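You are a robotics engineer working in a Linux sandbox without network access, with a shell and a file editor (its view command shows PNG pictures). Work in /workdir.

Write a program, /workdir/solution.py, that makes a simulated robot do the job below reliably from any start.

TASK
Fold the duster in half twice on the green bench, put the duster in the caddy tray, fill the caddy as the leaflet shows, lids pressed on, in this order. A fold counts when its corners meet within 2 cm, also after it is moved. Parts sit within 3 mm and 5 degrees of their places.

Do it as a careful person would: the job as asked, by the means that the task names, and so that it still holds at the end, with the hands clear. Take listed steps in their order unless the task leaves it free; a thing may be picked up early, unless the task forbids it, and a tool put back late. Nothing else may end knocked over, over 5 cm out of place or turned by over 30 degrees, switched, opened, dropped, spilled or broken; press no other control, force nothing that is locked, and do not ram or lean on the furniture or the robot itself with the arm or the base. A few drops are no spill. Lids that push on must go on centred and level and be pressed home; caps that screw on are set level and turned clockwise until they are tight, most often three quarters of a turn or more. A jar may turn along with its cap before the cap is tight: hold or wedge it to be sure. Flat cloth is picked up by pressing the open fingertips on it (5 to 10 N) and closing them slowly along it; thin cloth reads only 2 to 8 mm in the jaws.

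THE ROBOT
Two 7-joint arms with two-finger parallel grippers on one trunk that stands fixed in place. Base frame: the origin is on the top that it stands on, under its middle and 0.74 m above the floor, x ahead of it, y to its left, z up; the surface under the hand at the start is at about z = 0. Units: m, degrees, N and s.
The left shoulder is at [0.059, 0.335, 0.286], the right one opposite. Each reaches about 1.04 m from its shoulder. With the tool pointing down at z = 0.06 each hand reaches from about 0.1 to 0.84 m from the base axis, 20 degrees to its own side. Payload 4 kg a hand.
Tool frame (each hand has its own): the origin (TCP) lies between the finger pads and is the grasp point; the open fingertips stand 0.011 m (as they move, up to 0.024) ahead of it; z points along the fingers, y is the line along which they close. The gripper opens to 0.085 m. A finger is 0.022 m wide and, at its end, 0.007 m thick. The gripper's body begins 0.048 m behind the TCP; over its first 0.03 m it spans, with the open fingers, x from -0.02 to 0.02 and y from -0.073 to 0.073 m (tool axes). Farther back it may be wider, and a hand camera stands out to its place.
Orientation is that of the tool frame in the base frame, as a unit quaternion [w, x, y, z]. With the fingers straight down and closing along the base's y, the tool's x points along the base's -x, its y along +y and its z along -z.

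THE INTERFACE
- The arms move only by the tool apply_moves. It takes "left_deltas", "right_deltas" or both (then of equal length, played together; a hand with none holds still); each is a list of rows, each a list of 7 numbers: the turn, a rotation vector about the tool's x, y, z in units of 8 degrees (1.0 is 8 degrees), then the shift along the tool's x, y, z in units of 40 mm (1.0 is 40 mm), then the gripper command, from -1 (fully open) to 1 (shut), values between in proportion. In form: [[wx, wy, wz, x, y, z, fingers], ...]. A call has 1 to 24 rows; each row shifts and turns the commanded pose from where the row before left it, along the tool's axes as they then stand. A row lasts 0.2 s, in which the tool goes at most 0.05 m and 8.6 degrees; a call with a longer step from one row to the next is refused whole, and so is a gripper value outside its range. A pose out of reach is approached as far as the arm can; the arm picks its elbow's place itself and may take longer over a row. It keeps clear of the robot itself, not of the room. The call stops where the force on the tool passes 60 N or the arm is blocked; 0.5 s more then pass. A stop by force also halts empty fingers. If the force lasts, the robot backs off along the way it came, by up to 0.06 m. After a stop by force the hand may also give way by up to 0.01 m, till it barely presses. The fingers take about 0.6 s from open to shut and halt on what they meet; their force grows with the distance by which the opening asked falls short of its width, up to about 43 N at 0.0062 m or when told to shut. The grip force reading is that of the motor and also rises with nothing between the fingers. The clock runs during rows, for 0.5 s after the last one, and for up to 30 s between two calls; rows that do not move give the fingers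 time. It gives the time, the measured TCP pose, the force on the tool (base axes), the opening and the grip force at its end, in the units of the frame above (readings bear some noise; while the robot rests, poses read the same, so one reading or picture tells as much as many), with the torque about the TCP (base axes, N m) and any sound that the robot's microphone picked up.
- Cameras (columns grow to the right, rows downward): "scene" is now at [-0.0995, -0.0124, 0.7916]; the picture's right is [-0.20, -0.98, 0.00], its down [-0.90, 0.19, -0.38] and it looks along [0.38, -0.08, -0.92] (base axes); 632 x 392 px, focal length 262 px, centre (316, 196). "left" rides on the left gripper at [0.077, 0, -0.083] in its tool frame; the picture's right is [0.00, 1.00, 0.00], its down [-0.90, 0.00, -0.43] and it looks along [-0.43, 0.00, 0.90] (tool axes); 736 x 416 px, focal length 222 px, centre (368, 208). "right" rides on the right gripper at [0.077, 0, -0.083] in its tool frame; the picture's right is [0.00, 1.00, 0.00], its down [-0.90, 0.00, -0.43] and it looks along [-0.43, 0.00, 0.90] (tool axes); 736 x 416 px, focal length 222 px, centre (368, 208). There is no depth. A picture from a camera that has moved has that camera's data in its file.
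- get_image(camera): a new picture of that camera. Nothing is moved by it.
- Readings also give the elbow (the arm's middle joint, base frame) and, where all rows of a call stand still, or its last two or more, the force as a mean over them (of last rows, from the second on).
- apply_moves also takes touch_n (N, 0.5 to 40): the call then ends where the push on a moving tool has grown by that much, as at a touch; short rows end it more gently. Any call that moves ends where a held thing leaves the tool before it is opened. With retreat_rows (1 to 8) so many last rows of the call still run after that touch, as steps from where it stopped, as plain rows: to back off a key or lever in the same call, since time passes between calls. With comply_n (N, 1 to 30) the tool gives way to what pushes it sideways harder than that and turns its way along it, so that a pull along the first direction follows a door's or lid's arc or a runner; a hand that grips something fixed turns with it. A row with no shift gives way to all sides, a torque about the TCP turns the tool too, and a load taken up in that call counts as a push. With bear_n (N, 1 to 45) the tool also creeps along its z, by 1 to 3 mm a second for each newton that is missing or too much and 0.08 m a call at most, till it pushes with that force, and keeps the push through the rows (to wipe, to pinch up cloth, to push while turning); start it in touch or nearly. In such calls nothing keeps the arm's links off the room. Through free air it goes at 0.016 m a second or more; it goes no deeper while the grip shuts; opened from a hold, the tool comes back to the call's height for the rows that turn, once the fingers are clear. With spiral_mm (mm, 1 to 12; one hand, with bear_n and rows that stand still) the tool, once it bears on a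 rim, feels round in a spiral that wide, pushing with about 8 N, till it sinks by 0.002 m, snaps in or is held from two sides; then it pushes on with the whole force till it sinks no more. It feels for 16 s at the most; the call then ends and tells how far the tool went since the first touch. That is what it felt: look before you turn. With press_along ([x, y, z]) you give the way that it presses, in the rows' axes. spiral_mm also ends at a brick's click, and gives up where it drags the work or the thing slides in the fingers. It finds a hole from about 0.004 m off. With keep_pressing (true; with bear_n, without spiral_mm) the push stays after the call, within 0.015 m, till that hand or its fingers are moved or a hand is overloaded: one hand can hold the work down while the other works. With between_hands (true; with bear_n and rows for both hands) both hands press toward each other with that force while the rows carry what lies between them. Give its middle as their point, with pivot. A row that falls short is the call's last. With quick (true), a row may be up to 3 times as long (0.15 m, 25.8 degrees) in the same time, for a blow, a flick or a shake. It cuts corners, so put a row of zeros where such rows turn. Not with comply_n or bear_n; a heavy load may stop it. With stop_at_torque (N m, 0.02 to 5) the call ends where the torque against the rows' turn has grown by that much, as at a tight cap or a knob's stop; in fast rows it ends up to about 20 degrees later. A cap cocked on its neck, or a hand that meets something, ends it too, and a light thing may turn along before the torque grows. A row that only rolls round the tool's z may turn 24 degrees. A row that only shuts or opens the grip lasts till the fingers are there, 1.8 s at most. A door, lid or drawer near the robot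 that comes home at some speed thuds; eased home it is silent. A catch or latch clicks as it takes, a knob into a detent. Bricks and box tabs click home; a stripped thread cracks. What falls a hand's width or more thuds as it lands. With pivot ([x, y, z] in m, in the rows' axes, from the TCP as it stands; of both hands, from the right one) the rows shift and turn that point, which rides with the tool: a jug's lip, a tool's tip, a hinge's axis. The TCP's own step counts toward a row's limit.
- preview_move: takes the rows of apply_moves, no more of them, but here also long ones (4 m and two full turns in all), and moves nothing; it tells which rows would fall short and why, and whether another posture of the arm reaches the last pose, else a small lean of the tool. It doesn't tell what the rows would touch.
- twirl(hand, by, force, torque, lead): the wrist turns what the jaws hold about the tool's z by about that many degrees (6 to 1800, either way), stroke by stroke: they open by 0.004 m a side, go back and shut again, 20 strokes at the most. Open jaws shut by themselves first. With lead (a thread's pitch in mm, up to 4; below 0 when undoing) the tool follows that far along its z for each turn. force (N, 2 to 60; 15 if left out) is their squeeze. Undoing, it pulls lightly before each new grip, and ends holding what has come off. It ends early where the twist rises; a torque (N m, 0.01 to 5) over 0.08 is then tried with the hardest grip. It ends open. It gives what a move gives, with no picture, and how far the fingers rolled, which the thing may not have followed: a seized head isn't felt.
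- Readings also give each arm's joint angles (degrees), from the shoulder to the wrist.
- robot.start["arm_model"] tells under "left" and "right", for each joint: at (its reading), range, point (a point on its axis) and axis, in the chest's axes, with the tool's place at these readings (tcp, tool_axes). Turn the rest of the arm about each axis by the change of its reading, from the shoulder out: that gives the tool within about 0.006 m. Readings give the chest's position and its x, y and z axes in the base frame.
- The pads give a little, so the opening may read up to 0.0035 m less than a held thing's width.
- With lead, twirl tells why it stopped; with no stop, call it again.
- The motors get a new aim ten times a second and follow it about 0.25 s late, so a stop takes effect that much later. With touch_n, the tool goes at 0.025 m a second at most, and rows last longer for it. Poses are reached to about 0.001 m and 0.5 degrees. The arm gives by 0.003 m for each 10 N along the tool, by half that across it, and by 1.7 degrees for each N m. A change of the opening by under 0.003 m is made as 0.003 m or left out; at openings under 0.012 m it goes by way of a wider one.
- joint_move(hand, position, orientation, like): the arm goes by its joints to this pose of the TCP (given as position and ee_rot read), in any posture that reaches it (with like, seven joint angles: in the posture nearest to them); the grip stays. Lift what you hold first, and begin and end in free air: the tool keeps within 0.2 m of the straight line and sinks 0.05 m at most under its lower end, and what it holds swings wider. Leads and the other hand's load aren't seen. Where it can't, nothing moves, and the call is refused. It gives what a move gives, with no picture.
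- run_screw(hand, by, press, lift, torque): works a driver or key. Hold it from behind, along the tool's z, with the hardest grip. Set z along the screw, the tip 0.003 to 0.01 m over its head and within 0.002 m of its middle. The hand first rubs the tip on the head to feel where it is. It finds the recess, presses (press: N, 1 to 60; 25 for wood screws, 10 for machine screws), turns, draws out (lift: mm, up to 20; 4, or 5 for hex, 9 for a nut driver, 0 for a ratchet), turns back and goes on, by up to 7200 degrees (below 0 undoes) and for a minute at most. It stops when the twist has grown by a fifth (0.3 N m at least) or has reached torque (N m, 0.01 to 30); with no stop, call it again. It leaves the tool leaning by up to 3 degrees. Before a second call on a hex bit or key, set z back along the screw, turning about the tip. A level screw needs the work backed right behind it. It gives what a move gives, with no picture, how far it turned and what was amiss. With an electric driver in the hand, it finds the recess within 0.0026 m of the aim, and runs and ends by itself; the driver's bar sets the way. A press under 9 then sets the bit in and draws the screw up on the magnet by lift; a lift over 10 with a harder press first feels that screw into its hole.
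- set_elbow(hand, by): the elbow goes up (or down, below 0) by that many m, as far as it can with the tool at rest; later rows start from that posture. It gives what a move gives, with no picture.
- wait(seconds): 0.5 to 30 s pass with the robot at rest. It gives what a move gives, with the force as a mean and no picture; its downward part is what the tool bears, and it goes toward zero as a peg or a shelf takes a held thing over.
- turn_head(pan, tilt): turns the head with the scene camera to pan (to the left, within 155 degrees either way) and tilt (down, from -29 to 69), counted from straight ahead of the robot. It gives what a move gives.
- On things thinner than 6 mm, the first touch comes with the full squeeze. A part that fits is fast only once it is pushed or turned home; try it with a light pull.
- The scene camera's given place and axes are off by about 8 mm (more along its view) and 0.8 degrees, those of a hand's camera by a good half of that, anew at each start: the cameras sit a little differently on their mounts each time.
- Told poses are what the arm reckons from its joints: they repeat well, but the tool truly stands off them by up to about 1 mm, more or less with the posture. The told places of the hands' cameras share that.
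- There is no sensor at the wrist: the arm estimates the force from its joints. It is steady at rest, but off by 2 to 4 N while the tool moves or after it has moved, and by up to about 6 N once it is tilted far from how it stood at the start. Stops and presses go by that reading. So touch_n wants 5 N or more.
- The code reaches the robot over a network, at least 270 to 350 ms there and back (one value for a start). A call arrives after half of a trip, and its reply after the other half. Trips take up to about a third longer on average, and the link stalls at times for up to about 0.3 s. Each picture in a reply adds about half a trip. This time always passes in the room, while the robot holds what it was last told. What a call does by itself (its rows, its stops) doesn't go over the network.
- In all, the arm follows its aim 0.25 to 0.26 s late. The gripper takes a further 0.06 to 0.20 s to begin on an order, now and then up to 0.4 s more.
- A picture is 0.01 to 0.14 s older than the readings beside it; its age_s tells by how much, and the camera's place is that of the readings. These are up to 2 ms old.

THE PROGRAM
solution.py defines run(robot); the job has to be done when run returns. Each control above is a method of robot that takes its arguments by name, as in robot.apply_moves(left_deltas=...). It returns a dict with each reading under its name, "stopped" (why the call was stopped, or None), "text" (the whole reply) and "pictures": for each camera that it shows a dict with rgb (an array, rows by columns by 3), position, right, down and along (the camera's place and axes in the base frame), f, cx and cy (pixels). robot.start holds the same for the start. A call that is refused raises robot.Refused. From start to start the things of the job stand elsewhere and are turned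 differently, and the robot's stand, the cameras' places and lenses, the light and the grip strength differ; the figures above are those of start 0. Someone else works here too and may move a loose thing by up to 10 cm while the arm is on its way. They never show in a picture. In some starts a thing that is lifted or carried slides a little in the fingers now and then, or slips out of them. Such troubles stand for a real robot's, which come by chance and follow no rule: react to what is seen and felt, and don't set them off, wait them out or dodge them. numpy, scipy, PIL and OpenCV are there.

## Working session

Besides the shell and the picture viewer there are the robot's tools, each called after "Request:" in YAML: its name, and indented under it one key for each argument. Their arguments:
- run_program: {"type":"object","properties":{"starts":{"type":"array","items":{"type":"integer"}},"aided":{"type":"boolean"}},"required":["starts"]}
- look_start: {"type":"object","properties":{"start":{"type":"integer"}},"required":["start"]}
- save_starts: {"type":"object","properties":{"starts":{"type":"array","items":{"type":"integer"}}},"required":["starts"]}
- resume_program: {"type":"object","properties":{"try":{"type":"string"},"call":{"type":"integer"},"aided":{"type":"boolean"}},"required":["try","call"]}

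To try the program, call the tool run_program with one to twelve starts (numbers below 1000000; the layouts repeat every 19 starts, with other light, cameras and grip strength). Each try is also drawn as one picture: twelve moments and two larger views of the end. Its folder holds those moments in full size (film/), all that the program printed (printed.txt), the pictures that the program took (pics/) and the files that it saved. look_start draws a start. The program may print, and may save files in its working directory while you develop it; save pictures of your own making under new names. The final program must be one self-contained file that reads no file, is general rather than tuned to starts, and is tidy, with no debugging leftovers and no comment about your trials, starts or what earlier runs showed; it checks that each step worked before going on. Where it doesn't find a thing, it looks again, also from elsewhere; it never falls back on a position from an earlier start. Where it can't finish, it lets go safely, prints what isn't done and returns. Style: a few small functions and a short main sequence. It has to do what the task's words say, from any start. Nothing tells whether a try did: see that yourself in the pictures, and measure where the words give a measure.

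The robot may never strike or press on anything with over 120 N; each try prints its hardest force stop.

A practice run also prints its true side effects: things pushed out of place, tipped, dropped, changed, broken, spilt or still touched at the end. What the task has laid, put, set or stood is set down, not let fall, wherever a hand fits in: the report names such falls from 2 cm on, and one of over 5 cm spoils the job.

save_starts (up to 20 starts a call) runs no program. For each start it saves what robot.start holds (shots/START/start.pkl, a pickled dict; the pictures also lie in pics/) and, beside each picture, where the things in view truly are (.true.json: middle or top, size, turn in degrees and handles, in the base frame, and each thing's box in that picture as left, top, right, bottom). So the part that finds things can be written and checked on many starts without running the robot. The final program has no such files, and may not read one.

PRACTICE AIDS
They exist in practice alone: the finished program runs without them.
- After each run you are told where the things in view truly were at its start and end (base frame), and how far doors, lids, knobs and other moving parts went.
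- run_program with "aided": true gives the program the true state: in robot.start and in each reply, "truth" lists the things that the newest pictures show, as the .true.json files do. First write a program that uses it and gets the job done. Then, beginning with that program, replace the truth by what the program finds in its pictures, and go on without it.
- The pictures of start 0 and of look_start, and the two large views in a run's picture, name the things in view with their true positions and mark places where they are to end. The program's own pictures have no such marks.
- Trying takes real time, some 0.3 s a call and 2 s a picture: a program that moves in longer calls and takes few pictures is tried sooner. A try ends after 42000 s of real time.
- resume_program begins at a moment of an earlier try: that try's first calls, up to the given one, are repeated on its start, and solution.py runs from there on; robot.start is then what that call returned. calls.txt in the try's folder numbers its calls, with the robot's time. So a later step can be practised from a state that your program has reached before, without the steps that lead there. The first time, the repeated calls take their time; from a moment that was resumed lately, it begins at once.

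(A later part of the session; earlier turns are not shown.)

View /workdir/v/a.png

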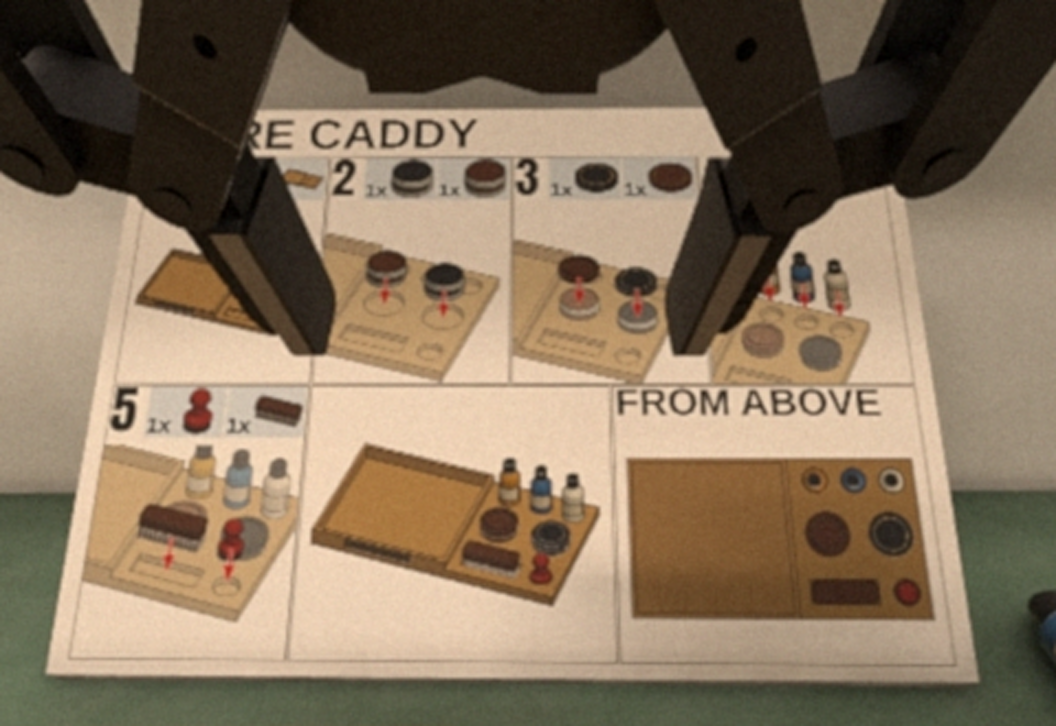

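```bash
cd /workdir && python3 - <<'EOF'
import re
def sub(p,a,b,n=1):
    s=open(p).read(); assert a in s,(p,a); open(p,'w').write(s.replace(a,b))
p='src/20_arm.py'; s=open(p).read()
i=s.index('def room_distance'); j=s.index('def ball_gap')
s=s[:i]+'''@dataclass
class Room:
    """The furniture, which stands in a fixed way round the board, and the caddy on that board."""
    board: np.ndarray
    caddy: np.ndarray
    leaflet: tuple = (-0.33, 0.28)    # from where to where along the bench the leaflet may stand

    def distance(self, points):
        p, c = points - self.board[:3, 3], (points - self.caddy[:3, 3]) @ self.caddy[:3, :3]
        boxes = [(p, (0.028, -0.6, 0.66), (0.4, 0.49, 2)),                                                       # wall shelves
                 (p, (0.12, 0.42, 0.60), (0.4, 0.47, 2)), (p, (0.12, -0.44, 0.60), (0.4, -0.39, 2)),             # their brackets
                 (p, (0.14, 0.77, -1), (0.4, 1.3, 0.27)), (p, (-0.2, 0.66, -1), (0.07, 0.75, 0.02)),             # the next table's things
                 (p, (-0.21, -0.283, -1), (0.11, 0.187, 0.012)), (c, (-0.098, -0.18, -1), (0.098, 0.0, 0.028)),  # board, deck
                 (c, (-0.098, -0.022, -1), (0.098, -0.016, 0.04)), (c, (-0.098, 0.174, -1), (0.098, 0.18, 0.04)),    # tray walls
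                 (c, (-0.098, -0.022, -1), (-0.092, 0.18, 0.04)), (c, (0.092, -0.022, -1), (0.098, 0.18, 0.04)),
                 (points, (-0.2, -0.045, -1), (0.05, 0.045, 1))]                                                 # the head's post
        leaflet = np.maximum(box_distance(p, (0.127, self.leaflet[0], -1), (0.4, self.leaflet[1], 0.27)),
                             (p - [0.127, 0, 0]) @ unit([-0.265, 0, 0.145]))
        return np.min([box_distance(*box) for box in boxes] + [leaflet, 0.37 - p[..., 0], p[..., 1] + 0.578, p[..., 2]], axis=0)


'''+s[j:]
open(p,'w').write(s)

p='src/30_rig.py'; s=open(p).read()
s=s.replace("        self.board, self.caddy = np.eye(4), np.eye(4)\n        self.parts = []\n","        self.room, self.parts, self.heard = None, [], []\n")
s=s.replace("room_distance(centres, self.board[:3, 3])","self.room.distance(centres)").replace("room_distance(centres[0], self.board[:3, 3])","self.room.distance(centres[0])")
s=s.replace('''        grip = hand_balls(max(self.opening[hand], self.width(hand)))
        return arm_balls(points[:, [1, 3, 5]], tool, np.vstack([grip, self.load[hand]]))''','''        return arm_balls(points[:, [1, 3, 5]], tool, hand_balls(self.opening[hand]))''')
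s=s.replace("        self.load = dict.fromkeys(HANDS, np.zeros((0, 4)))  # balls round what each hand carries\n","")
i=s.index('    def follow('); j=s.index('    def traces(')
s=s[:i]+'''    def follow(self, hand, q, rows, gap, ignore=()):
        """Trace rows from each posture; gives the postures on the way and the joint slack (below 0: no good)."""
        arm, trace, fine = self.arms[hand], [q], np.ones(len(q), bool)
        for frame in rows[1:]:
            q = q.copy()
            if fine.any():
                q[fine], fine[fine] = arm.solve(frame, q[fine], 6)
            fine &= np.abs(q - trace[-1]).max(axis=1) < 0.45
            trace.append(q)
        trace, ramp = np.stack(trace, axis=1), 0.003 * (np.arange(len(rows)) - 2)
        slack = np.where(fine, arm.slack(trace[:, 1:]).min(axis=1), -1)
        for i in np.flatnonzero(slack > 0):
            gaps = self.clearance(hand, trace[i], ignore)
            if (gaps < np.minimum(gap, np.minimum(gaps[0] + ramp, max(gaps[-1], 0.007) + ramp[::-1]))).any():
                slack[i] = -1
        return trace, slack

'''+s[j:]
i=s.index('    def straight_route('); j=s.index('    def paired_postures(')
s=s[:i]+'''    def way(self, hand, frames, ignore=()):
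        """A clear way to the first pose, in a posture from which straight moves lead through the others, or None.

        It has three parts: straight legs, postures to swing through, and straight legs again."""
        here, q, work = self.tool(hand), self.joints(hand)[None], rough_rows(frames)[0]
        for top in (0, 0.1, 0.135, 0.17, 0.22):
            legs = [raised(here, top), raised(frames[0], top), frames[0]]
            trace, slack = self.follow(hand, q, rough_rows([here, *legs])[0], 0.012)
            if slack[0] > 0 and self.follow(hand, trace[:, -1], work, -0.002, ignore)[1][0] > 2:
                return legs, [], []
        for start, end in ((0.15, 0.15), (0.15, 0), (0, 0.15), (0.25, 0.15)):
            trace, slack = self.follow(hand, q, rough_rows([here, raised(here, start)])[0], 0.012)
            goals = self.traces(hand, rough_rows([raised(frames[0], end), *frames])[0], ignore)[0][:, 0]
            if slack[0] > 0 and (swings := self.swing_route(hand, trace[0, -1], goals)):
                return [raised(here, start)], swings, [raised(frames[0], end), frames[0]]
        return None

'''+s[j:]
s=s.replace('''        if len(q) == 0:
            return q, []
''','''        if len(q) == 0:
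            return q[:, None], []
''')
s=s.replace('''    def swing_route(self, hand, goals):
        """Postures, joined by clear joint moves, that end in one of the goal postures."""
        arm, q, rng = self.arms[hand], self.joints(hand), np.random.default_rng(1)
''','''    def swing_route(self, hand, q, goals):
        """Postures, joined by clear joint moves, that lead from one to any of the goal postures."""
        if len(goals) == 0:
            return None
        arm, rng = self.arms[hand], np.random.default_rng(1)
''').replace("            raised = (q + goal) / 2 +","            middle = (q + goal) / 2 +").replace("np.clip(raised + side","np.clip(middle + side")
i=s.index('    def assume('); j=s.index('    def settle(')
s=s[:i]+'''    def go(self, hand, way):
        before, swings, after = way
        if len(before) and np.abs(np.array(before) - self.tool(hand)).max() > 0.002:
            self.glide({hand: before}, 0.2, 40)
        for q in swings:
            self.swing(hand, q)
        if len(after):
            self.glide({hand: after}, 0.2, 40)

    def travel(self, hand, *frames, ignore=()):
        """Go through free air to the first pose, ready to go on through the others."""
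        if not (way := self.way(hand, frames, ignore)):
            raise Trouble(f"the {hand} arm has no clear way to {frames[0][:3, 3].round(2)}")
        self.go(hand, way)

    def line_up(self, paths):
        """Bring one hand or both to the start of their paths."""
        if len(paths) == 1:
            return self.travel(*paths, *next(iter(paths.values())))
        goals = self.paired_postures(paths)
        for hand in HANDS:
            if not goals or not (swings := self.swing_route(hand, self.joints(hand), [goals[hand]])):
                raise Trouble("the arms cannot work together there")
            self.go(hand, ([], swings, paths[hand][:1]))

'''+s[j:]
s=s.replace('''            stop = self.state["stopped"] or''','''            self.heard.append(str(self.state.get("heard")))
            stop = self.state["stopped"] or''')
open(p,'w').write(s)
sub('src/10_geom.py','''def spun(''','''def raised(frame, height):
    return shifted(frame, Z * max(height - frame[2, 3], 0))


def spun(''')

p='src/50_caddy.py'; s=open(p).read()
i=s.index('def find_station')
s=s[:i]+'''def find_room(pictures):
    """Rough place of the caddy on its board."""
    frames = np.array([pose((x, y, 0)) for x in np.arange(0.25, 0.6, 0.012) for y in np.arange(-0.4, 0.15, 0.012)])
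    scores = likeness(STATION, frames, pictures)
    return Room(*[frames[scores.argmax()]] * 2) if scores.max() > 0.15 else None


def find_leaflet(room, pictures):
    """Narrow down where the leaflet stands: where its foot hides the green bench."""
    ys = np.arange(-0.4, 0.35, 0.005)
    points = apply(room.board, [[(0.17, y, z) for z in (0.02, 0.03, 0.04)] for y in ys])
    cells = [p.cells(p.project(points)) for p in pictures]
    green = sum(p.free[c] * (2 * p.chance("green")[c] - 1) for p, c in zip(pictures, cells)).mean(axis=1).clip(-1, 1)
    middle = min(ys[42:-42], key=lambda y: green[np.abs(ys - y) < 0.21].sum())
    if green[np.abs(ys - middle) < 0.21].mean() < -0.6:
        room.leaflet = middle - 0.225, middle + 0.225


def calibrate(rig, hand, pictures, tools, doubt):
    """Find how a hand's camera truly sits, from views of caddy and board taken with the hand turned different ways."""
    drift = pose(np.mean([apply(tool, CAMERA) - p.camera[:3, 3] for p, tool in zip(pictures, tools)], axis=0))
    shape, room = Shape(*CADDY.solids, *BOARD.solids), rig.room
    values, borne = fit_edges(
        [(shape, p) for p in pictures],
        lambda v: [p.camera @ inv(drift @ p.camera @ nudge(v[3:])) @ room.caddy @ slide(v) for p in pictures],
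        [doubt, doubt, doubt, 0.005, 0.005, 0.01, 0.008, 0.008, 0.008], (24, 16, 16, 12, 9, 9, 6, 6, 4, 4, 3, 2, 2, 2))
    if borne[:, 0].sum() < 0.45 * borne[:, 1].sum():
        raise Trouble(f"the caddy is not clearly seen by the {hand} hand")
    rig.mount[hand] = drift, nudge(values[3:])
    room.board = room.caddy = room.caddy @ slide(values)
    for picture in pictures:
        picture.camera = drift @ picture.camera @ nudge(values[3:])


def track_caddy(room, pictures, doubt=0.001, reaches=(6, 4, 3, 2, 2)):
    """Follow the caddy, which is loose. Tells whether it is still about where it was."""
    values, borne = fit_edges([(CADDY, p) for p in pictures], lambda v: [room.caddy @ slide(v)] * len(pictures),
                              (doubt, doubt, 5 * doubt), reaches)
    log('  caddy', (values * 1000).round(1), borne.round().tolist())
    if there := borne[:, 0].sum() > 0.25 * borne[:, 1].sum():
        room.caddy = room.caddy @ slide(values)
    return there
'''
open(p,'w').write(s)

p='src/55_parts.py'; s=open(p).read()
s=s.replace("rig.board","rig.room.board").replace("rig.caddy","rig.room.caddy").replace("room_distance(grid, rig.room.board[:3, 3])","rig.room.distance(grid)")
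s=s.replace("(27.5, 6.5, colour), (26.3, 8, colour), (20.4, 9.2, GOLD), (18.6, 9.5, colour), (0, 10)]","(27.5, 7.9, colour), (27.2, 8.5, colour), (21.1, 9.4, GOLD), (19.4, 9.5, colour), (0, 9.8)]")
s=s.replace("[(0.005, 0.055, ALL_ROUND)]","\n                [(0.005, 0.055, ALL_ROUND), (0.007, 0.055, ALL_ROUND)]").replace(", \n",",\n")
s=s.replace('''[(0, 0, "black"), (2.5, 0, "black"), (2.5, 17, "brown"), (4.5, 17.1, "brown"), (4.5, 30, "brown"),
             (3.5, 31, "brown"), (0, 31)]''','''[(0, 0, "black"), (3.5, 0, "black"), (3, 17, "brown"), (5, 17.1, "brown"), (5, 29.3, "brown"),
             (4, 30.5, "brown"), (0, 30.5)]''').replace("core=(35.5, 9.5)","core=(34.2, 8.5)")
s=s.replace('''tin("brown", -0.064), tin("black", -0.142), lid("brown", -0.064), lid("black", -0.142)''','''tin("black", -0.142), tin("brown", -0.064), lid("black", -0.142), lid("brown", -0.064)''')
open(p,'w').write(s)

p='src/60_plan.py'; s=open(p).read()
s=s.replace("rig.board","rig.room.board").replace("rig.caddy","rig.room.caddy").replace("room_distance(spots + 0.12 * Z, rig.room.board[:3, 3])","rig.room.distance(spots + 0.12 * Z)")
s=s.replace("    for height, width, spins in part.holds:","    for rank, (height, width, spins) in enumerate(part.holds):").replace("0.008 / depth + 3 * (width > 0.07) +","rank * (3 if width > 0.07 else 1) + 0.008 / depth +")
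i=s.index('def options'); j=s.index('def carry_path')
s=s[:i]+'''def moves_to(rig, part, picks, tilt, spot):
    """Moves to such goals that have room at both ends, the cheapest first."""
    moves = []
    for cost, move, spin in [p for p in picks if angle_between(p[1].grip[:3, 2], -Z) < 66 + tilt][:40]:
        goals, pick = goals_of(rig, part, spin, tilt, spot), part.frame @ move.grip
        turning = turned_by(inv(pick) @ goals @ move.grip) + turned_by(inv(rig.tool(HAND)) @ pick) / 2
        costs = cost + turning / 120 + fitness(rig, move, goals @ move.grip)
        moves += [(costs[i], replace(move, goal=goals[i], homeward=spot is None)) for i in np.argsort(costs)[:12 if tilt else 2]]
    return [move for cost, move in sorted(moves, key=lambda m: m[0]) if cost < np.inf]


def options(rig, part, lay=True):
    """Moves home, then moves that stand the part up, then moves that lay it so that it can be stood up next."""
    if part.round and abs(part.frame[2, 2]) < 0.999:
        part.frame = part.frame @ spun(bearing(part.frame[2, :2]))
    frame, picks, spots = part.frame, picks_of(rig, part), free_spots(rig, part)
    for spot in [None] * bool(frame[2, 2] > 0.9999) + spots:
        yield from moves_to(rig, part, picks, 0, spot)[:8]
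    for spot in spots if lay and frame[2, 2] < 0.7 else []:
        moves = moves_to(rig, part, picks, 70 if part.height < 0.02 else part.lying, spot)
        for i, move in enumerate(moves):
            if all(angle_between(move.goal[:3, 2], other.goal[:3, 2]) > 40 for other in moves[:i]):
                part.frame = move.goal
                onward = next(options(rig, part, lay=False), None)
                part.frame = frame
                if onward:
                    yield move


'''+s[j:]
s=s.replace("path = [shifted(f, Z * max(top - f[2, 3], 0)) for f in (start, end)]","path = [raised(start, top), raised(end, top)]")
i=s.index('def plan_move')
s=s[:i]+'''def plan_move(rig, part):
    """The best move that the arm can play from end to end, and the way to its start."""
    for move in itertools.islice(options(rig, part), 40):
        pick, place = part.frame @ move.grip, move.goal @ move.grip
        path = [move.backed(pick), pick, *carry_path(rig, move, pick), place, move.backed(place)]
        rig.opening[HAND] = move.opening
        if len(rig.traces(HAND, rough_rows(path)[0], [part])[0]) and (way := rig.way(HAND, path, [part])):
            return move, way
    raise Trouble(f"no way to take the {part.name}")
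'''
open(p,'w').write(s)
sub('src/70_fill.py','rig.board','rig.room.board')
for f in ('dev/rec.py','dev/t_shape.py'):
    s=open(f).read().replace("rig.caddy=ns['find_station']([r.pic(0)]); r.rough=rig.caddy","rig.room=ns['find_room']([r.pic(0)])").replace("rig.board=rig.caddy=find_station","rig.room=find_room"); open(f,'w').write(s)
s=open('dev/why.py').read()
s=s.replace("room_distance(centres,rig.board[:3,3])","rig.room.distance(centres)").replace("room_distance(c[0],rig.caddy[:3,3])","rig.room.distance(c[0])"); open('dev/why.py','w').write(s)
EOF
cat > dev/t_plan.py <<'EOF'
import sys,time,pickle; sys.path.insert(0,'/workdir/dev')
from off import *; from truth_tab import truth
ns=load_src('/workdir/dev/why.py'); globals().update({k:v for k,v in ns.items() if k[:2]!='__'})
FR=pickle.load(open('/tmp/frames.pkl','rb'))
def setup(s):
    f=Fake(ns,s); rig=Rig(f); f.rig=rig; c=level([t for t in truth(s) if t['name']=='care caddy'][0]['centre']); 
    y=[t for t in truth(s) if t['name']=='caddy leaflet'][0]['centre'][1]-c[1]; rig.room=Room(pose(c),pose(c),(y-.225,y+.225))
    rig.glide({h:[pose(level(rig.tool(h)[:3,3],.24),downward())] for h in HANDS}); rig.travel('left',pose(c+[-.02,.5,.2],downward(0,-15)))
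    for v in SURVEY['right']: rig.travel('right',pose(c+v[:3],downward(*v[3:])))
    rig.parts=leaflet_parts()
    for p in rig.parts:
        F=FR[s][p.name]; G=settled(rig,p,F); p.frame=F if G is None else G
    return f,rig,c
if __name__=='__main__':
  for s in map(int,sys.argv[1:]):
    f,rig,c=setup(s); t0=f.t; o=[]
    for p in rig.parts:
        for k in range(4):
            t=time.time(); tilt=angle_between(p.frame[:3,2],Z); F=p.frame
            try: move,way=plan_move(rig,p)
            except Trouble as e: o.append(f'FAIL {p.name} {p.middle(F).round(3)} {tilt:.0f}'); break
            dt=time.time()-t; t1=f.t; pick,place=p.frame@move.grip,move.goal@move.grip
            rig.jaws({'right':move.opening}); rig.go('right',way); t2=f.t; path=[pick,*carry_path(rig,move,pick),place,move.backed(place)]; p.frame=None
            rig.glide({'right':path}); p.frame=move.goal
            if not move.homeward or dt>4 or t2-t1>10 or angle_between(pick[:3,2],-Z)>25: o.append(f"{p.name.replace(' bottle','')} {dt:.0f}s {tilt:.0f}>{angle_between(move.goal[:3,2],Z):.0f} p{angle_between(pick[:3,2],-Z):.0f}>{angle_between(place[:3,2],-Z):.0f} t{t2-t1:.0f}")
            if move.homeward: break
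    print(s,'total',round(f.t-t0),'; '.join(o),flush=True)
EOF
sed -i 's/keep\[s\]=\[p.frame for p in parts\]/keep[s]={p.name:p.frame for p in parts}/; s/parts=leaflet_parts(); t=time.time();/parts=leaflet_parts(); find_leaflet(r.rig.room,P); print("  leaflet",round(np.mean(r.rig.room.leaflet)+r.rig.room.board[1,3]-r.true("caddy leaflet")[0]["centre"][1],3),np.ptp(r.rig.room.leaflet).round(2),end=" "); t=time.time();/' dev/t_parts.py
python3 dev/t_parts.py 0 3 5 6 8 10 13 15 16 && (python3 dev/t_plan.py 0 3 5 6 16 > /tmp/a.txt 2>&1 & python3 dev/t_plan.py 8 10 13 15 > /tmp/b.txt 2>&1; wait; cat /tmp/a.txt /tmp/b.txt)
```

```text
  leaflet -0.0 0.45 0 8 s; black tin 1.1/1° q33|10; brown tin 1.9/1° q32|19; black lid 0.4/0° q54|28; brown lid 2.2/1° q64|27; oil 2.6/3° q54|23; cleaner 1.1/3° q63|29; cream 0.8/0° q48|24; brush 0.9/1° q63|26; knob 1.2/-2° q67|12
  leaflet -0.004 0.45 3 9 s; black tin 0.0/1° q38|17; brown tin 0.6/1° q43|19; black lid 0.5/1° q59|21; brown lid 0.4/1° q66|38; oil 1.4/2° q64|14; cleaner 0.5/1° q64|29; cream 1.3/0° q56|22; brush 0.7/1° q64|41; knob 1.9/0° q58|15
  leaflet -0.002 0.45 5 7 s; black tin 0.8/2° q33|17; brown tin 0.8/2° q34|21; black lid 0.6/2° q43|26; brown lid 0.9/2° q46|31; oil 0.6/0° q33|8; cleaner 0.6/2° q62|26; cream 0.6/2° q66|32; brush 1.2/-0° q58|25; knob 0.8/-3° q62|16
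  leaflet -0.009 0.45 6 7 s; black tin 0.7/1° q35|15; brown tin 0.7/2° q34|22; black lid 1.8/0° q50|35; brown lid 1.5/2° q61|27; oil 1.1/1° q47|30; cleaner 2.4/1° q53|15; cream 1.5/0° q56|14; brush 1.8/-2° q56|35; knob 2.7/0° q51|21
  leaflet -0.004 0.45 8 8 s; black tin 0.5/1° q42|15; brown tin 0.8/1° q48|20; black lid 0.4/0° q58|37; brown lid 0.5/0° q63|39; oil 0.9/1° q44|9; cleaner 0.9/1° q52|39; cream 0.3/1° q63|19; brush 0.4/-1° q67|37; knob 1.8/0° q59|23
  leaflet 0.0 0.45 10 9 s; black tin 0.6/1° q39|15; brown tin 0.6/1° q38|19; black lid 0.7/1° q61|27; brown lid 0.5/-1° q57|40; oil 1.5/1° q69|14; cleaner 1.0/1° q62|25; cream 0.7/0° q62|17; brush 0.5/1° q62|40; knob 1.4/1° q59|18
  leaflet 0.001 0.45 13 9 s; black tin 0.5/1° q34|18; brown tin 1.1/1° q44|17; black lid 0.3/1° q42|18; brown lid 0.5/1° q57|29; oil 1.5/1° q48|8; cleaner 1.3/1° q56|10; cream 1.3/3° q53|16; brush 0.9/1° q69|36; knob 1.5/-3° q61|17
  leaflet -0.01 0.45 15 9 s; black tin 0.5/2° q37|15; brown tin 1.2/1° q37|22; black lid 0.5/1° q53|36; brown lid 0.5/-0° q44|26; oil 0.8/2° q56|11; cleaner 0.4/1° q59|13; cream 0.3/0° q55|26; brush 0.6/2° q51|36; knob 0.6/-4° q60|27
  leaflet -0.007 0.45 16 8 s; black tin 1.0/0° q36|25; brown tin 0.7/-0° q32|22; black lid 1.2/0° q61|38; brown lid 1.2/0° q70|32; oil 0.7/0° q41|8; cleaner 0.6/2° q68|34; cream 0.6/0° q63|9; brush 1.1/-0° q59|32; knob 1.3/-2° q66|15
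0 total 190 black tin 2s 0>0 p0>0 t3; black tin 2s 0>0 p0>0 t1; black tin 2s 0>0 p0>0 t1; black tin 2s 0>0 p0>0 t1; brown tin 2s 25>0 p3>22 t3; brown tin 2s 0>0 p0>0 t3; brown tin 3s 0>0 p0>0 t1; brown tin 3s 0>0 p0>0 t1; FAIL black lid [ 0.201 -0.122  0.016] 24; oil 1s 90>90 p45>45 t5; oil 1s 90>0 p33>60 t5; oil 12s 0>0 p0>0 t15; cleaner 1s 90>0 p30>60 t7; cleaner 2s 0>0 p0>0 t12; brush 2s 16>0 p52>60 t19; knob 3s 97>97 p7>7 t4; knob 1s 97>0 p37>60 t3
3 total 143 black tin 2s 0>0 p15>15 t7; black tin 2s 0>0 p0>0 t5; black tin 2s 0>0 p0>0 t1; black tin 2s 0>0 p0>0 t1; brown tin 2s 0>0 p0>0 t7; brown tin 2s 0>0 p0>0 t8; brown tin 2s 0>0 p0>0 t1; brown tin 2s 0>0 p0>0 t1; oil 3s 90>0 p30>60 t5; cleaner 1s 90>0 p30>60 t5; cleaner 2s 0>0 p0>0 t13; brush 1s 0>0 p45>45 t4
5 total 217 black tin 2s 23>0 p7>30 t4; black tin 2s 0>0 p0>0 t4; black tin 2s 0>0 p0>0 t1; black tin 2s 0>0 p0>0 t1; brown tin 2s 0>0 p0>0 t3; brown tin 2s 0>0 p0>0 t3; brown tin 2s 0>0 p0>0 t1; brown tin 2s 0>0 p0>0 t1; brown lid 1s 0>0 p15>15 t18; cleaner 2s 90>90 p21>15 t7; cleaner 1s 90>0 p45>45 t11; cream 2s 90>0 p30>60 t20; brush 1s 15>0 p17>30 t5; knob 2s 97>97 p7>7 t4; knob 1s 97>0 p37>60 t3
6 total 162 black tin 2s 0>0 p0>0 t4; black tin 2s 0>0 p0>0 t1; black tin 2s 0>0 p0>0 t1; black tin 2s 0>0 p0>0 t1; brown tin 2s 0>0 p0>0 t3; brown tin 2s 0>0 p0>0 t4; brown tin 2s 0>0 p0>0 t1; brown tin 2s 0>0 p0>0 t1; black lid 1s 23>0 p22>45 t13; oil 1s 90>0 p30>60 t15; brush 1s 87>0 p27>60 t3
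16 total 137 black tin 3s 0>0 p0>0 t3; black tin 3s 0>0 p0>0 t1; black tin 3s 0>0 p0>0 t1; black tin 3s 0>0 p0>0 t1; brown tin 2s 27>0 p5>22 t3; brown tin 3s 0>0 p0>0 t4; brown tin 3s 0>0 p0>0 t3; brown tin 3s 0>0 p0>0 t3; cleaner 1s 90>0 p30>60 t5; brush 1s 23>0 p20>15 t4; knob 3s 97>97 p7>7 t4; knob 1s 97>0 p37>60 t3
8 total 155 black tin 2s 0>0 p0>0 t3; black tin 2s 0>0 p0>0 t3; black tin 2s 0>0 p0>0 t1; black tin 2s 0>0 p0>0 t1; brown tin 2s 0>0 p0>0 t3; brown tin 3s 0>0 p0>0 t4; brown tin 3s 0>0 p0>0 t1; brown tin 3s 0>0 p0>0 t1; cream 1s 90>0 p30>60 t4; brush 2s 87>87 p33>33 t5; brush 1s 87>0 p42>45 t5; brush 2s 0>0 p0>0 t19; knob 2s 0>0 p0>0 t13
10 total 159 black tin 2s 25>0 p10>15 t4; black tin 2s 0>0 p0>0 t3; black tin 2s 0>0 p0>0 t3; black tin 2s 0>0 p0>0 t3; brown tin 2s 0>0 p0>0 t3; brown tin 3s 0>0 p0>0 t3; brown tin 3s 0>0 p0>0 t3; brown tin 3s 0>0 p0>0 t3; black lid 2s 0>0 p0>0 t12; brown lid 1s 21>0 p24>45 t5; brown lid 2s 0>0 p0>0 t17; oil 1s 90>0 p30>60 t11
13 total 183 black tin 2s 25>0 p10>15 t4; black tin 2s 0>0 p0>0 t4; black tin 2s 0>0 p0>0 t1; black tin 2s 0>0 p0>0 t1; brown tin 2s 0>0 p0>0 t5; brown tin 2s 0>0 p0>0 t3; brown tin 2s 0>0 p0>0 t3; brown tin 2s 0>0 p0>0 t3; cream 1s 90>90 p45>45 t13; cream 1s 90>0 p33>60 t5; cream 2s 0>0 p0>0 t20; knob 2s 97>97 p7>7 t4; knob 1s 97>0 p37>60 t15
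15 total 163 black tin 2s 0>0 p15>15 t7; black tin 2s 0>0 p0>0 t3; black tin 2s 0>0 p0>0 t1; black tin 2s 0>0 p0>0 t1; brown tin 3s 0>0 p0>0 t7; brown tin 2s 0>0 p0>0 t8; brown tin 2s 0>0 p0>0 t1; brown tin 2s 0>0 p0>0 t1; brown lid 1s 18>0 p27>45 t4; brown lid 2s 0>0 p0>0 t19; oil 1s 90>0 p30>60 t10; brush 0s 87>0 p42>45 t5; FAIL knob [ 0.138 -0.385  0.014] 97
```

```bash
cd /workdir && python3 - <<'EOF'
def sub(p,a,b,n=1):
    s=open(p).read(); assert a in s,(p,a); open(p,'w').write(s.replace(a,b))
sub('src/55_parts.py',"[(0.016, 0.05, ALL_ROUND), (0.022, 0.05, ALL_ROUND)]","[(0.021, 0.05, ALL_ROUND)]")
sub('src/55_parts.py',"[(0.005, 0.055, ALL_ROUND), (0.007, 0.055, ALL_ROUND)]","[(0.006, 0.055, ALL_ROUND), (0.0075, 0.055, ALL_ROUND)]")
sub('src/60_plan.py',"np.exp(-np.maximum(aside, 0) / 0.005) +","np.exp(-np.abs(aside) / 0.005) + np.exp(-np.abs(room) / 0.001) +")
EOF
cat > /tmp/t.py <<'EOF'
import sys; sys.path.insert(0,'/workdir/dev')
from t_plan import *
for s,name in ((0,'black lid'),(15,'knob')):
    f,rig,c=setup(s); p=[p for p in rig.parts if p.name==name][0]
    for q in rig.parts:
        if q is p: break
        q.frame=rig.room.caddy@q.home
    p.frame=p.frame@spun(bearing(p.frame[2,:2]))
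    P=picks_of(rig,p); print(s,len(P),apply(p.frame,p.shape.hull)[:,2].min(),[(round(c,1),sp,round(angle_between(m.grip[:3,2],-Z)),round(angle_between((p.frame@m.grip)[:3,2],-Z))) for c,m,sp in P[:12]])
    S=free_spots(rig,p); print([(x-c).round(2) for x in S]); print([len(moves_to(rig,p,P,0,x)) for x in S],[len(moves_to(rig,p,P,97,x)) for x in S])
    for move in itertools.islice(options(rig,p),3):
        pick, place = p.frame @ move.grip, move.goal @ move.grip; rig.opening[HAND]=move.opening
        path = [move.backed(pick), pick, *carry_path(rig, move, pick), place, move.backed(place)]
        why_trace(rig,HAND,rough_rows(path)[0],[p])
EOF
python3 /tmp/t.py | sed 's/np.float64//g'
```

```text
0 173 0.00037024195420401647 [((2.8), 30, 22, 12), ((2.8), 210, 22, 12), ((2.8), 195, 22, 6), ((2.8), 15, 22, 6), ((2.8), 30, 30, 15), ((2.8), 210, 30, 15), ((3.1), 30, 15, 13), ((3.1), 210, 15, 13), ((3.3), 15, 30, 9), ((3.3), 195, 30, 9), ((3.3), 15, 30, 9), ((3.3), 195, 30, 9)]
[array([-0.16,  0.  ,  0.01]), array([-0.16,  0.1 ,  0.01]), array([-0.2 ,  0.24,  0.  ]), array([-0.06, -0.22,  0.01]), array([-0.1 ,  0.24,  0.  ])]
[0, 0, 0, 0, 0] [16, 32, 12, 35, 8]
15 0 3.290411295203341e-05 []
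[array([-0.08, -0.24,  0.01]), array([-0.16, -0.34,  0.  ]), array([-0.06, -0.34,  0.  ]), array([-0.2 , -0.44,  0.  ]), array([ 0.02, -0.22,  0.01])]
[0, 0, 0, 0, 0] [0, 0, 0, 0, 0]
```

```bash
cd /workdir && python3 - <<'EOF'
def sub(p,a,b,n=1):
    s=open(p).read(); assert a in s,(p,a); open(p,'w').write(s.replace(a,b))
sub('src/55_parts.py',"[(0.036, 0.0228, ALL_ROUND)], 97)","\n                 [(0.036, 0.0228, ALL_ROUND), (0.009, 0.03, ALL_ROUND)], 97)")
sub('src/55_parts.py',", \n",",\n")
sub('src/60_plan.py',"rank * (3 if width > 0.07 else 1) +","2 * rank +")
sub('src/60_plan.py','''    for cost, move, spin in [p for p in picks if angle_between(p[1].grip[:3, 2], -Z) < 66 + tilt][:40]:
''','''    for cost, move, spin in picks:
        if len(moves) > (200 if tilt else 60) or angle_between(move.grip[:3, 2], -Z) > 66 + tilt:
            continue
''')
sub('src/60_plan.py',''' for i in np.argsort(costs)[:12 if tilt else 2]]
    return [move for cost, move in sorted(moves, key=lambda m: m[0]) if cost < np.inf]''','''
                  for i in np.argsort(costs)[:12 if tilt else 2] if costs[i] < np.inf]
    return [move for _, move in sorted(moves, key=lambda m: m[0])]''')
EOF
cat >> /tmp/t.py <<'EOF'
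for yaw,lean in ((-11,-35),(-11,-45),(-11,-55),(169,45),(169,35)):
  for h,w in ((.036,.0228),(.009,.03)):
    R=downward(yaw,lean); T=pose(apply(p.frame,Z*h)-R@(0,0,.02),R)[None]; J=rig.arms[HAND].elbow_up(T); C,r=arm_balls(J,T,hand_balls(w+.016))
    print(yaw,lean,apply(p.frame,Z*h).round(3),norm(J[0,2]-J[0,0]).round(3),rig.gaps(C,r,[p]).round(4),rig.own_gaps(C,r).round(4))
EOF
python3 /tmp/t.py | sed 's/np.float64//g' | cut -c1-200; python3 -c "
import cv2,glob
f=sorted(glob.glob('runs/013_start15/pics/*right.png')); cv2.imwrite('v/a.png',cv2.resize(cv2.imread(f[-1]),None,fx=1.5,fy=1.5))"
```

```text
0 173 0.00037024195420401647 [((2.8), 30, 22, 12), ((2.8), 210, 22, 12), ((2.8), 195, 22, 6), ((2.8), 15, 22, 6), ((2.8), 30, 30, 15), ((2.8), 210, 30, 15), ((3.1), 30, 15, 13), ((3.1), 210, 15, 13), 
[array([-0.16,  0.  ,  0.01]), array([-0.16,  0.1 ,  0.01]), array([-0.2 ,  0.24,  0.  ]), array([-0.06, -0.22,  0.01]), array([-0.1 ,  0.24,  0.  ])]
[62, 62, 62, 62, 62] [205, 203, 194, 203, 197]
[   12]    right ok 37
[   12]    right ok 37
[   12]    right ok 34
15 16 3.290411295203341e-05 [((4.4), 0, 135, 38), ((4.4), 180, 135, 38), ((4.5), 0, 135, 38), ((4.5), 180, 135, 38), ((5.3), 0, 135, 38), ((5.3), 180, 135, 38), ((7.3), 345, 135, 40), ((7.3), 165, 135
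[array([-0.08, -0.24,  0.01]), array([-0.16, -0.34,  0.  ]), array([-0.06, -0.34,  0.  ]), array([-0.2 , -0.44,  0.  ]), array([ 0.02, -0.22,  0.01])]
[0, 0, 0, 0, 0] [108, 90, 103, 79, 97]
[   18]    right ok 36
[   20]    right ok 36
[   21]    right ok 40
-11 -35 [ 0.125 -0.385  0.012] 0.263 [0.0052] [-0.0091]
-11 -35 [ 0.152 -0.384  0.015] 0.288 [0.0093] [0.0114]
-11 -45 [ 0.125 -0.385  0.012] 0.309 [0.0041] [0.0102]
-11 -45 [ 0.152 -0.384  0.015] 0.333 [0.0081] [0.0344]
-11 -55 [ 0.125 -0.385  0.012] 0.353 [0.0031] [0.0113]
-11 -55 [ 0.152 -0.384  0.015] 0.377 [0.007] [0.0357]
169 45 [ 0.125 -0.385  0.012] 0.309 [-0.0091] [0.0102]
169 45 [ 0.152 -0.384  0.015] 0.333 [-0.0058] [0.0344]
169 35 [ 0.125 -0.385  0.012] 0.263 [0.0052] [0.0092]
169 35 [ 0.152 -0.384  0.015] 0.288 [0.0093] [0.0333]
```

View /workdir/v/a.png

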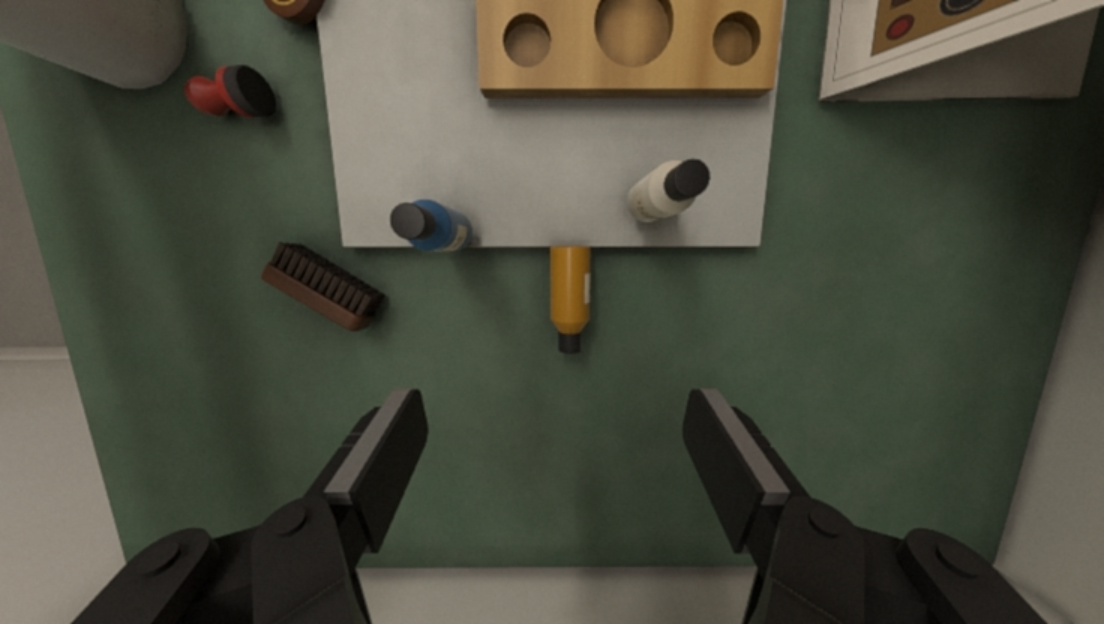

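```bash
cd /workdir && python3 - <<'EOF'
def sub(p,a,b,n=1):
    s=open(p).read(); assert a in s,(p,a); open(p,'w').write(s.replace(a,b))
sub('src/60_plan.py','''    @property
    def load(self):
        points = apply(inv(self.grip), self.part.shape.hull[::3])
        return np.c_[points, np.zeros(len(points))]

''','')
sub('src/60_plan.py',"    balls = np.vstack([hand_balls(move.width), move.load])","    load = apply(inv(move.grip), move.part.shape.hull[::3])\n    balls = np.vstack([hand_balls(move.width), np.c_[load, np.zeros(len(load))]])")
EOF
cat > src/70_fill.py <<'EOF'
# ---------------------------------------------------------------- filling the caddy

# Places to look from: x and y from the caddy's middle, height, yaw and lean.
SURVEY = {"right": [(0, -0.08, 0.17, 0, -10), (-0.11, -0.25, 0.2, 0, -12), (-0.05, -0.34, 0.18, -90, -15),
                    (-0.10, 0.02, 0.17, -90, -15), (-0.08, -0.10, 0.18, -180, 0)],
          "left": [(-0.07, 0.15, 0.17, 180, -15), (-0.05, 0.08, 0.17, 270, -15)]}
CLOSE = (10, 7, 5, 3, 3, 2, 2)


def view(rig, hand, place):
    rig.travel(hand, pose(rig.room.board[:3, 3] + place[:3], downward(*place[3:])))
    return look(rig, hand)


def survey(rig, parts, pictures=None):
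    """Find these parts anew."""
    rig.jaws({HAND: FULL_OPEN})
    pictures = pictures or [view(rig, HAND, place) for place in SURVEY[HAND]]
    track_caddy(rig.room, pictures, 0.005, (12, 9, 6, 4, 3, 2, 2))
    find_parts(rig, parts, pictures, [p for p in rig.parts if p not in parts])
    for part in parts:
        if part.frame is not None and (rest := settled(rig, part, part.frame)) is not None:
            part.frame = rest
    log('  survey', rig.robot.n, [p.name for p in parts if p.frame is None])


def look_at(rig, part, spreads):
    """Fit a part's pose again to a close picture."""
    frame, quality = refine(part, part.frame, [look(rig, HAND)], spreads, CLOSE)
    note(rig, 'look', part, frame, quality, part.frame)
    if quality < 0.2:
        raise Trouble(f"the {part.name} is not where it should be")
    part.frame = frame


def take(rig, move):
    """From just above the part, look closely, close in and grip it."""
    part = move.part
    flat = settled(rig, part, part.frame) is not None
    look_at(rig, part, (0.004, 0.004, 1e-5, 1e-5, 1e-5, 0.1) if flat else (0.002, 0.002, 0.0005, 0.02, 0.02, 0.03))
    pick = part.frame @ move.grip
    rig.glide({HAND: [move.backed(pick, 0.8)]}, 0.08)
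    if rig.glide({HAND: [pick]}, 0.025, touch_n=7) and norm(rig.tool(HAND)[:3, 3] - pick[:3, 3]) > 0.003:
        raise Trouble(f"the fingers met something beside the {part.name}")
    rig.jaws({HAND: move.width - 0.008}, 6)
    log('  gripped', round(rig.width(HAND) - move.width, 4), rig.state['right_gripper_force'])
    if abs(rig.width(HAND) - move.width + 0.001) > 0.004:
        raise Trouble(f"the {part.name} is not in the fingers")
    grip = inv(part.frame) @ rig.tool(HAND)
    move.grip = shifted(grip, -grip[:3, 1] * (grip[:3, 1] @ grip[:3, 3]))


def check_grip(rig, move):
    """See how the part sits in the fingers, for it may have slid, and where the caddy is."""
    part, picture = move.part, look(rig, HAND)
    held = inv(move.grip)

    def moved(values):
        return about(part.middle(held), nudge(values)) @ held

    values, borne = fit_edges([(part.shape, picture)], lambda v: [rig.tool(HAND) @ moved(v)],
                              (0.003, 0.0003, 0.003, 0.003, 0.08, 0.003), CLOSE)
    log('  inhand', rig.robot.n, (values[:3] * 1000).round(1), np.degrees(values[4]).round(1), borne.round())
    note(rig, 'held', part, rig.tool(HAND) @ moved(values), 0, rig.tool(HAND) @ held)
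    move.grip = inv(moved(values))
    if move.homeward:
        before = rig.room.caddy
        if not track_caddy(rig.room, [picture]):
            raise Trouble("the caddy is not where it was")
        move.goal = rig.room.caddy @ inv(before) @ move.goal


def put(rig, move):
    """Lower the part onto its goal, feeling for the pocket if it lands on the rim, and let go."""
    place = move.goal @ move.grip
    rig.settle(HAND, shifted(place, 0.016 * Z), 0.0003)
    touched = rig.glide({HAND: [shifted(place, -0.005 * Z)]}, 0.012, touch_n=6)
    log('  touched', touched, ((rig.tool(HAND) - place)[:3, 3] * 1000).round(1), rig.force(HAND))
    if move.homeward and rig.tool(HAND)[2, 3] - place[2, 3] > 0.005:
        rig.play({HAND: [[0] * 6 + [rig.command(HAND)]] * 4}, bear_n=10, spiral_mm=4, press_along=(-rig.tool(HAND)[2, :3]).tolist())
        log('  SPIRAL', ((rig.tool(HAND) - place)[:3, 3] * 1000).round(1), rig.force(HAND), rig.state['text'][-400:])
    rig.jaws({HAND: move.opening}, 4)
    rig.glide({HAND: [move.backed(rig.tool(HAND))]}, 0.08)
    move.part.frame = move.goal


def press_lid(rig, part):
    """Push a lid with the shut fingertips on its middle, harder and harder until it snaps on."""
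    top = pose(apply(part.frame, Z * part.height) + Z * fingertip(0), downward(bearing(-rig.tool(HAND)[:3, 0])))
    rig.jaws({HAND: 0})
    rig.travel(HAND, shifted(top, 0.02 * Z), top, ignore=rig.parts)
    rig.glide({HAND: [shifted(top, -0.004 * Z)]}, 0.012, touch_n=6)
    for force in (20, 30, 38, 45):
        rig.play({HAND: [[0] * 6 + [1]] * 8}, bear_n=force)
        log('  lid press', force, ((rig.tool(HAND) - top)[:3, 3] * 1000).round(1), rig.force(HAND))
        if "snap" in rig.heard:
            break
    rig.glide({HAND: [shifted(top, 0.03 * Z)]}, 0.05)
    if "snap" not in rig.heard:
        raise Trouble(f"the {part.name} has not snapped on")


def move_part(rig, part):
    """Make one move with a part. Tells whether it then sits in its place."""
    move, way = plan_move(rig, part)
    log(part.name, 'call', rig.robot.n, 't', rig.robot.t, 'home', move.homeward, 'tilt', round(angle_between(part.frame[:3, 2], Z)),
        'pitch', [round(angle_between((f @ move.grip)[:3, 2], -Z)) for f in (part.frame, move.goal)], 'swings', len(way[1]))
    rig.heard.clear()
    rig.jaws({HAND: move.opening})
    rig.go(HAND, way)
    take(rig, move)
    try:
        rig.glide({HAND: carry_path(rig, move, rig.tool(HAND))}, 0.12)
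        check_grip(rig, move)
    except Trouble:
        if rig.width(HAND) > move.width - 0.005:
            rig.glide({HAND: [shifted(rig.tool(HAND), -0.15 * Z)]}, 0.025, touch_n=6)
        raise
    put(rig, move)
    look_at(rig, part, (0.002, 0.002, 0.002, 0.05, 0.05, 0.05))
    if not move.homeward:
        part.frame = settled(rig, part, part.frame)
        return False
    if norm(part.middle(part.frame) - part.middle(move.goal)) > 0.0045 or angle_between(part.frame[:3, 2], Z) > 7:
        raise Trouble(f"the {part.name} does not sit in its place")
    part.frame = move.goal
    if part.name.endswith("lid"):
        press_lid(rig, part)
    return True


def let_go(rig, hand):
    """Open the fingers a little and lift the hand clear."""
    rig.jaws({hand: min(rig.width(hand) + 0.016, FULL_OPEN)}, 3)
    tool = rig.tool(hand)
    rig.glide({hand: [raised(tool, min(tool[2, 3] + 0.07, 0.16))]}, 0.08)


def fill_caddy(rig):
    for done, part in enumerate(rig.parts):
        for _ in range(8):
            try:
                if part.frame is None:
                    survey(rig, rig.parts[done:])
                if part.frame is not None and move_part(rig, part):
                    break
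            except Trouble as trouble:
                log('TROUBLE', trouble)
                print(f"{part.name}: {trouble}")
                part.frame = None
                let_go(rig, HAND)
        else:
            print(f"GAVE UP {part.name}")
EOF
python3 - <<'EOF'
s=open('/workdir/dev/exp7.py').read()
s=s[:s.index('def run(robot)')]+'''def run(robot):
    rig=Rig(Spy(robot))
    rig.room=find_room([look(rig,'scene')])
    rig.glide({h:[pose(level(rig.tool(h)[:3,3],.24),downward())] for h in HANDS})
    rig.travel('left',pose(rig.room.board[:3,3]+[-.02,.5,.2],downward(0,-15)))
    P,T=zip(*[(view(rig,HAND,p),rig.tool(HAND)) for p in SURVEY[HAND]])
    calibrate(rig,HAND,P,T,.02); find_leaflet(rig.room,P); log('caddy',rig.room.caddy[:3,3],bearing(rig.room.caddy[:3,0]),rig.room.leaflet)
    rig.parts=leaflet_parts(); survey(rig,rig.parts,P)
    fill_caddy(rig)
    view(rig,HAND,SURVEY[HAND][0])
'''
open('/workdir/dev/exp7.py','w').write(s)
EOF
(python3 dev/t_plan.py 0 3 5 6 16 > /tmp/a.txt 2>&1 & python3 dev/t_plan.py 8 10 13 15 > /tmp/b.txt 2>&1; wait; cat /tmp/a.txt /tmp/b.txt); dev/build.sh dev/exp7.py
```

```text
0 total 218 brown tin 1s 25>0 p3>22 t5; black lid 2s 24>0 p6>30 t4; oil 1s 90>90 p45>45 t13; oil 1s 90>0 p33>60 t5; oil 13s 0>0 p0>0 t15; cleaner 1s 90>0 p30>60 t8; cleaner 2s 0>0 p0>0 t11; brush 1s 16>0 p33>45 t14; brush 1s 0>0 p0>0 t13; knob 2s 97>97 p7>7 t4; knob 1s 97>0 p37>60 t15
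3 total 123 oil 3s 90>0 p30>60 t7; cleaner 1s 90>0 p30>60 t10; cleaner 2s 0>0 p0>0 t13; brush 1s 0>0 p45>45 t4
5 total 169 black tin 1s 23>0 p7>30 t4; cleaner 2s 90>90 p21>15 t8; cleaner 1s 90>0 p33>60 t9; cream 1s 90>0 p30>60 t4; brush 1s 15>0 p17>30 t5; knob 2s 97>97 p7>7 t4; knob 1s 97>0 p37>60 t3
6 total 140 black lid 2s 23>0 p22>45 t9; black lid 2s 0>0 p0>0 t17; oil 1s 90>0 p30>60 t12; brush 0s 87>0 p27>60 t3
16 total 129 brown tin 1s 27>0 p5>22 t5; cleaner 1s 90>0 p30>60 t5; brush 1s 23>0 p20>15 t6; knob 2s 97>97 p7>7 t4; knob 1s 97>0 p37>60 t3
8 total 137 cream 1s 90>0 p30>60 t8; brush 2s 87>87 p33>33 t5; brush 1s 87>0 p27>60 t4; brush 2s 0>0 p0>0 t20; knob 2s 0>0 p0>0 t13
10 total 135 black tin 1s 25>0 p10>15 t4; brown lid 2s 21>0 p24>45 t4; brown lid 2s 0>0 p0>0 t13; oil 1s 90>0 p30>60 t15
13 total 165 black tin 1s 25>0 p3>22 t4; cream 1s 90>90 p45>45 t13; cream 1s 90>0 p33>60 t5; cream 2s 0>0 p0>0 t20; knob 3s 97>97 p7>7 t4; knob 1s 97>0 p37>60 t15
15 total 168 brown lid 1s 18>0 p27>45 t6; oil 1s 90>0 p30>60 t13; brush 1s 87>0 p42>45 t5; knob 4s 97>97 p38>38 t5; knob 1s 97>0 p52>45 t5
```

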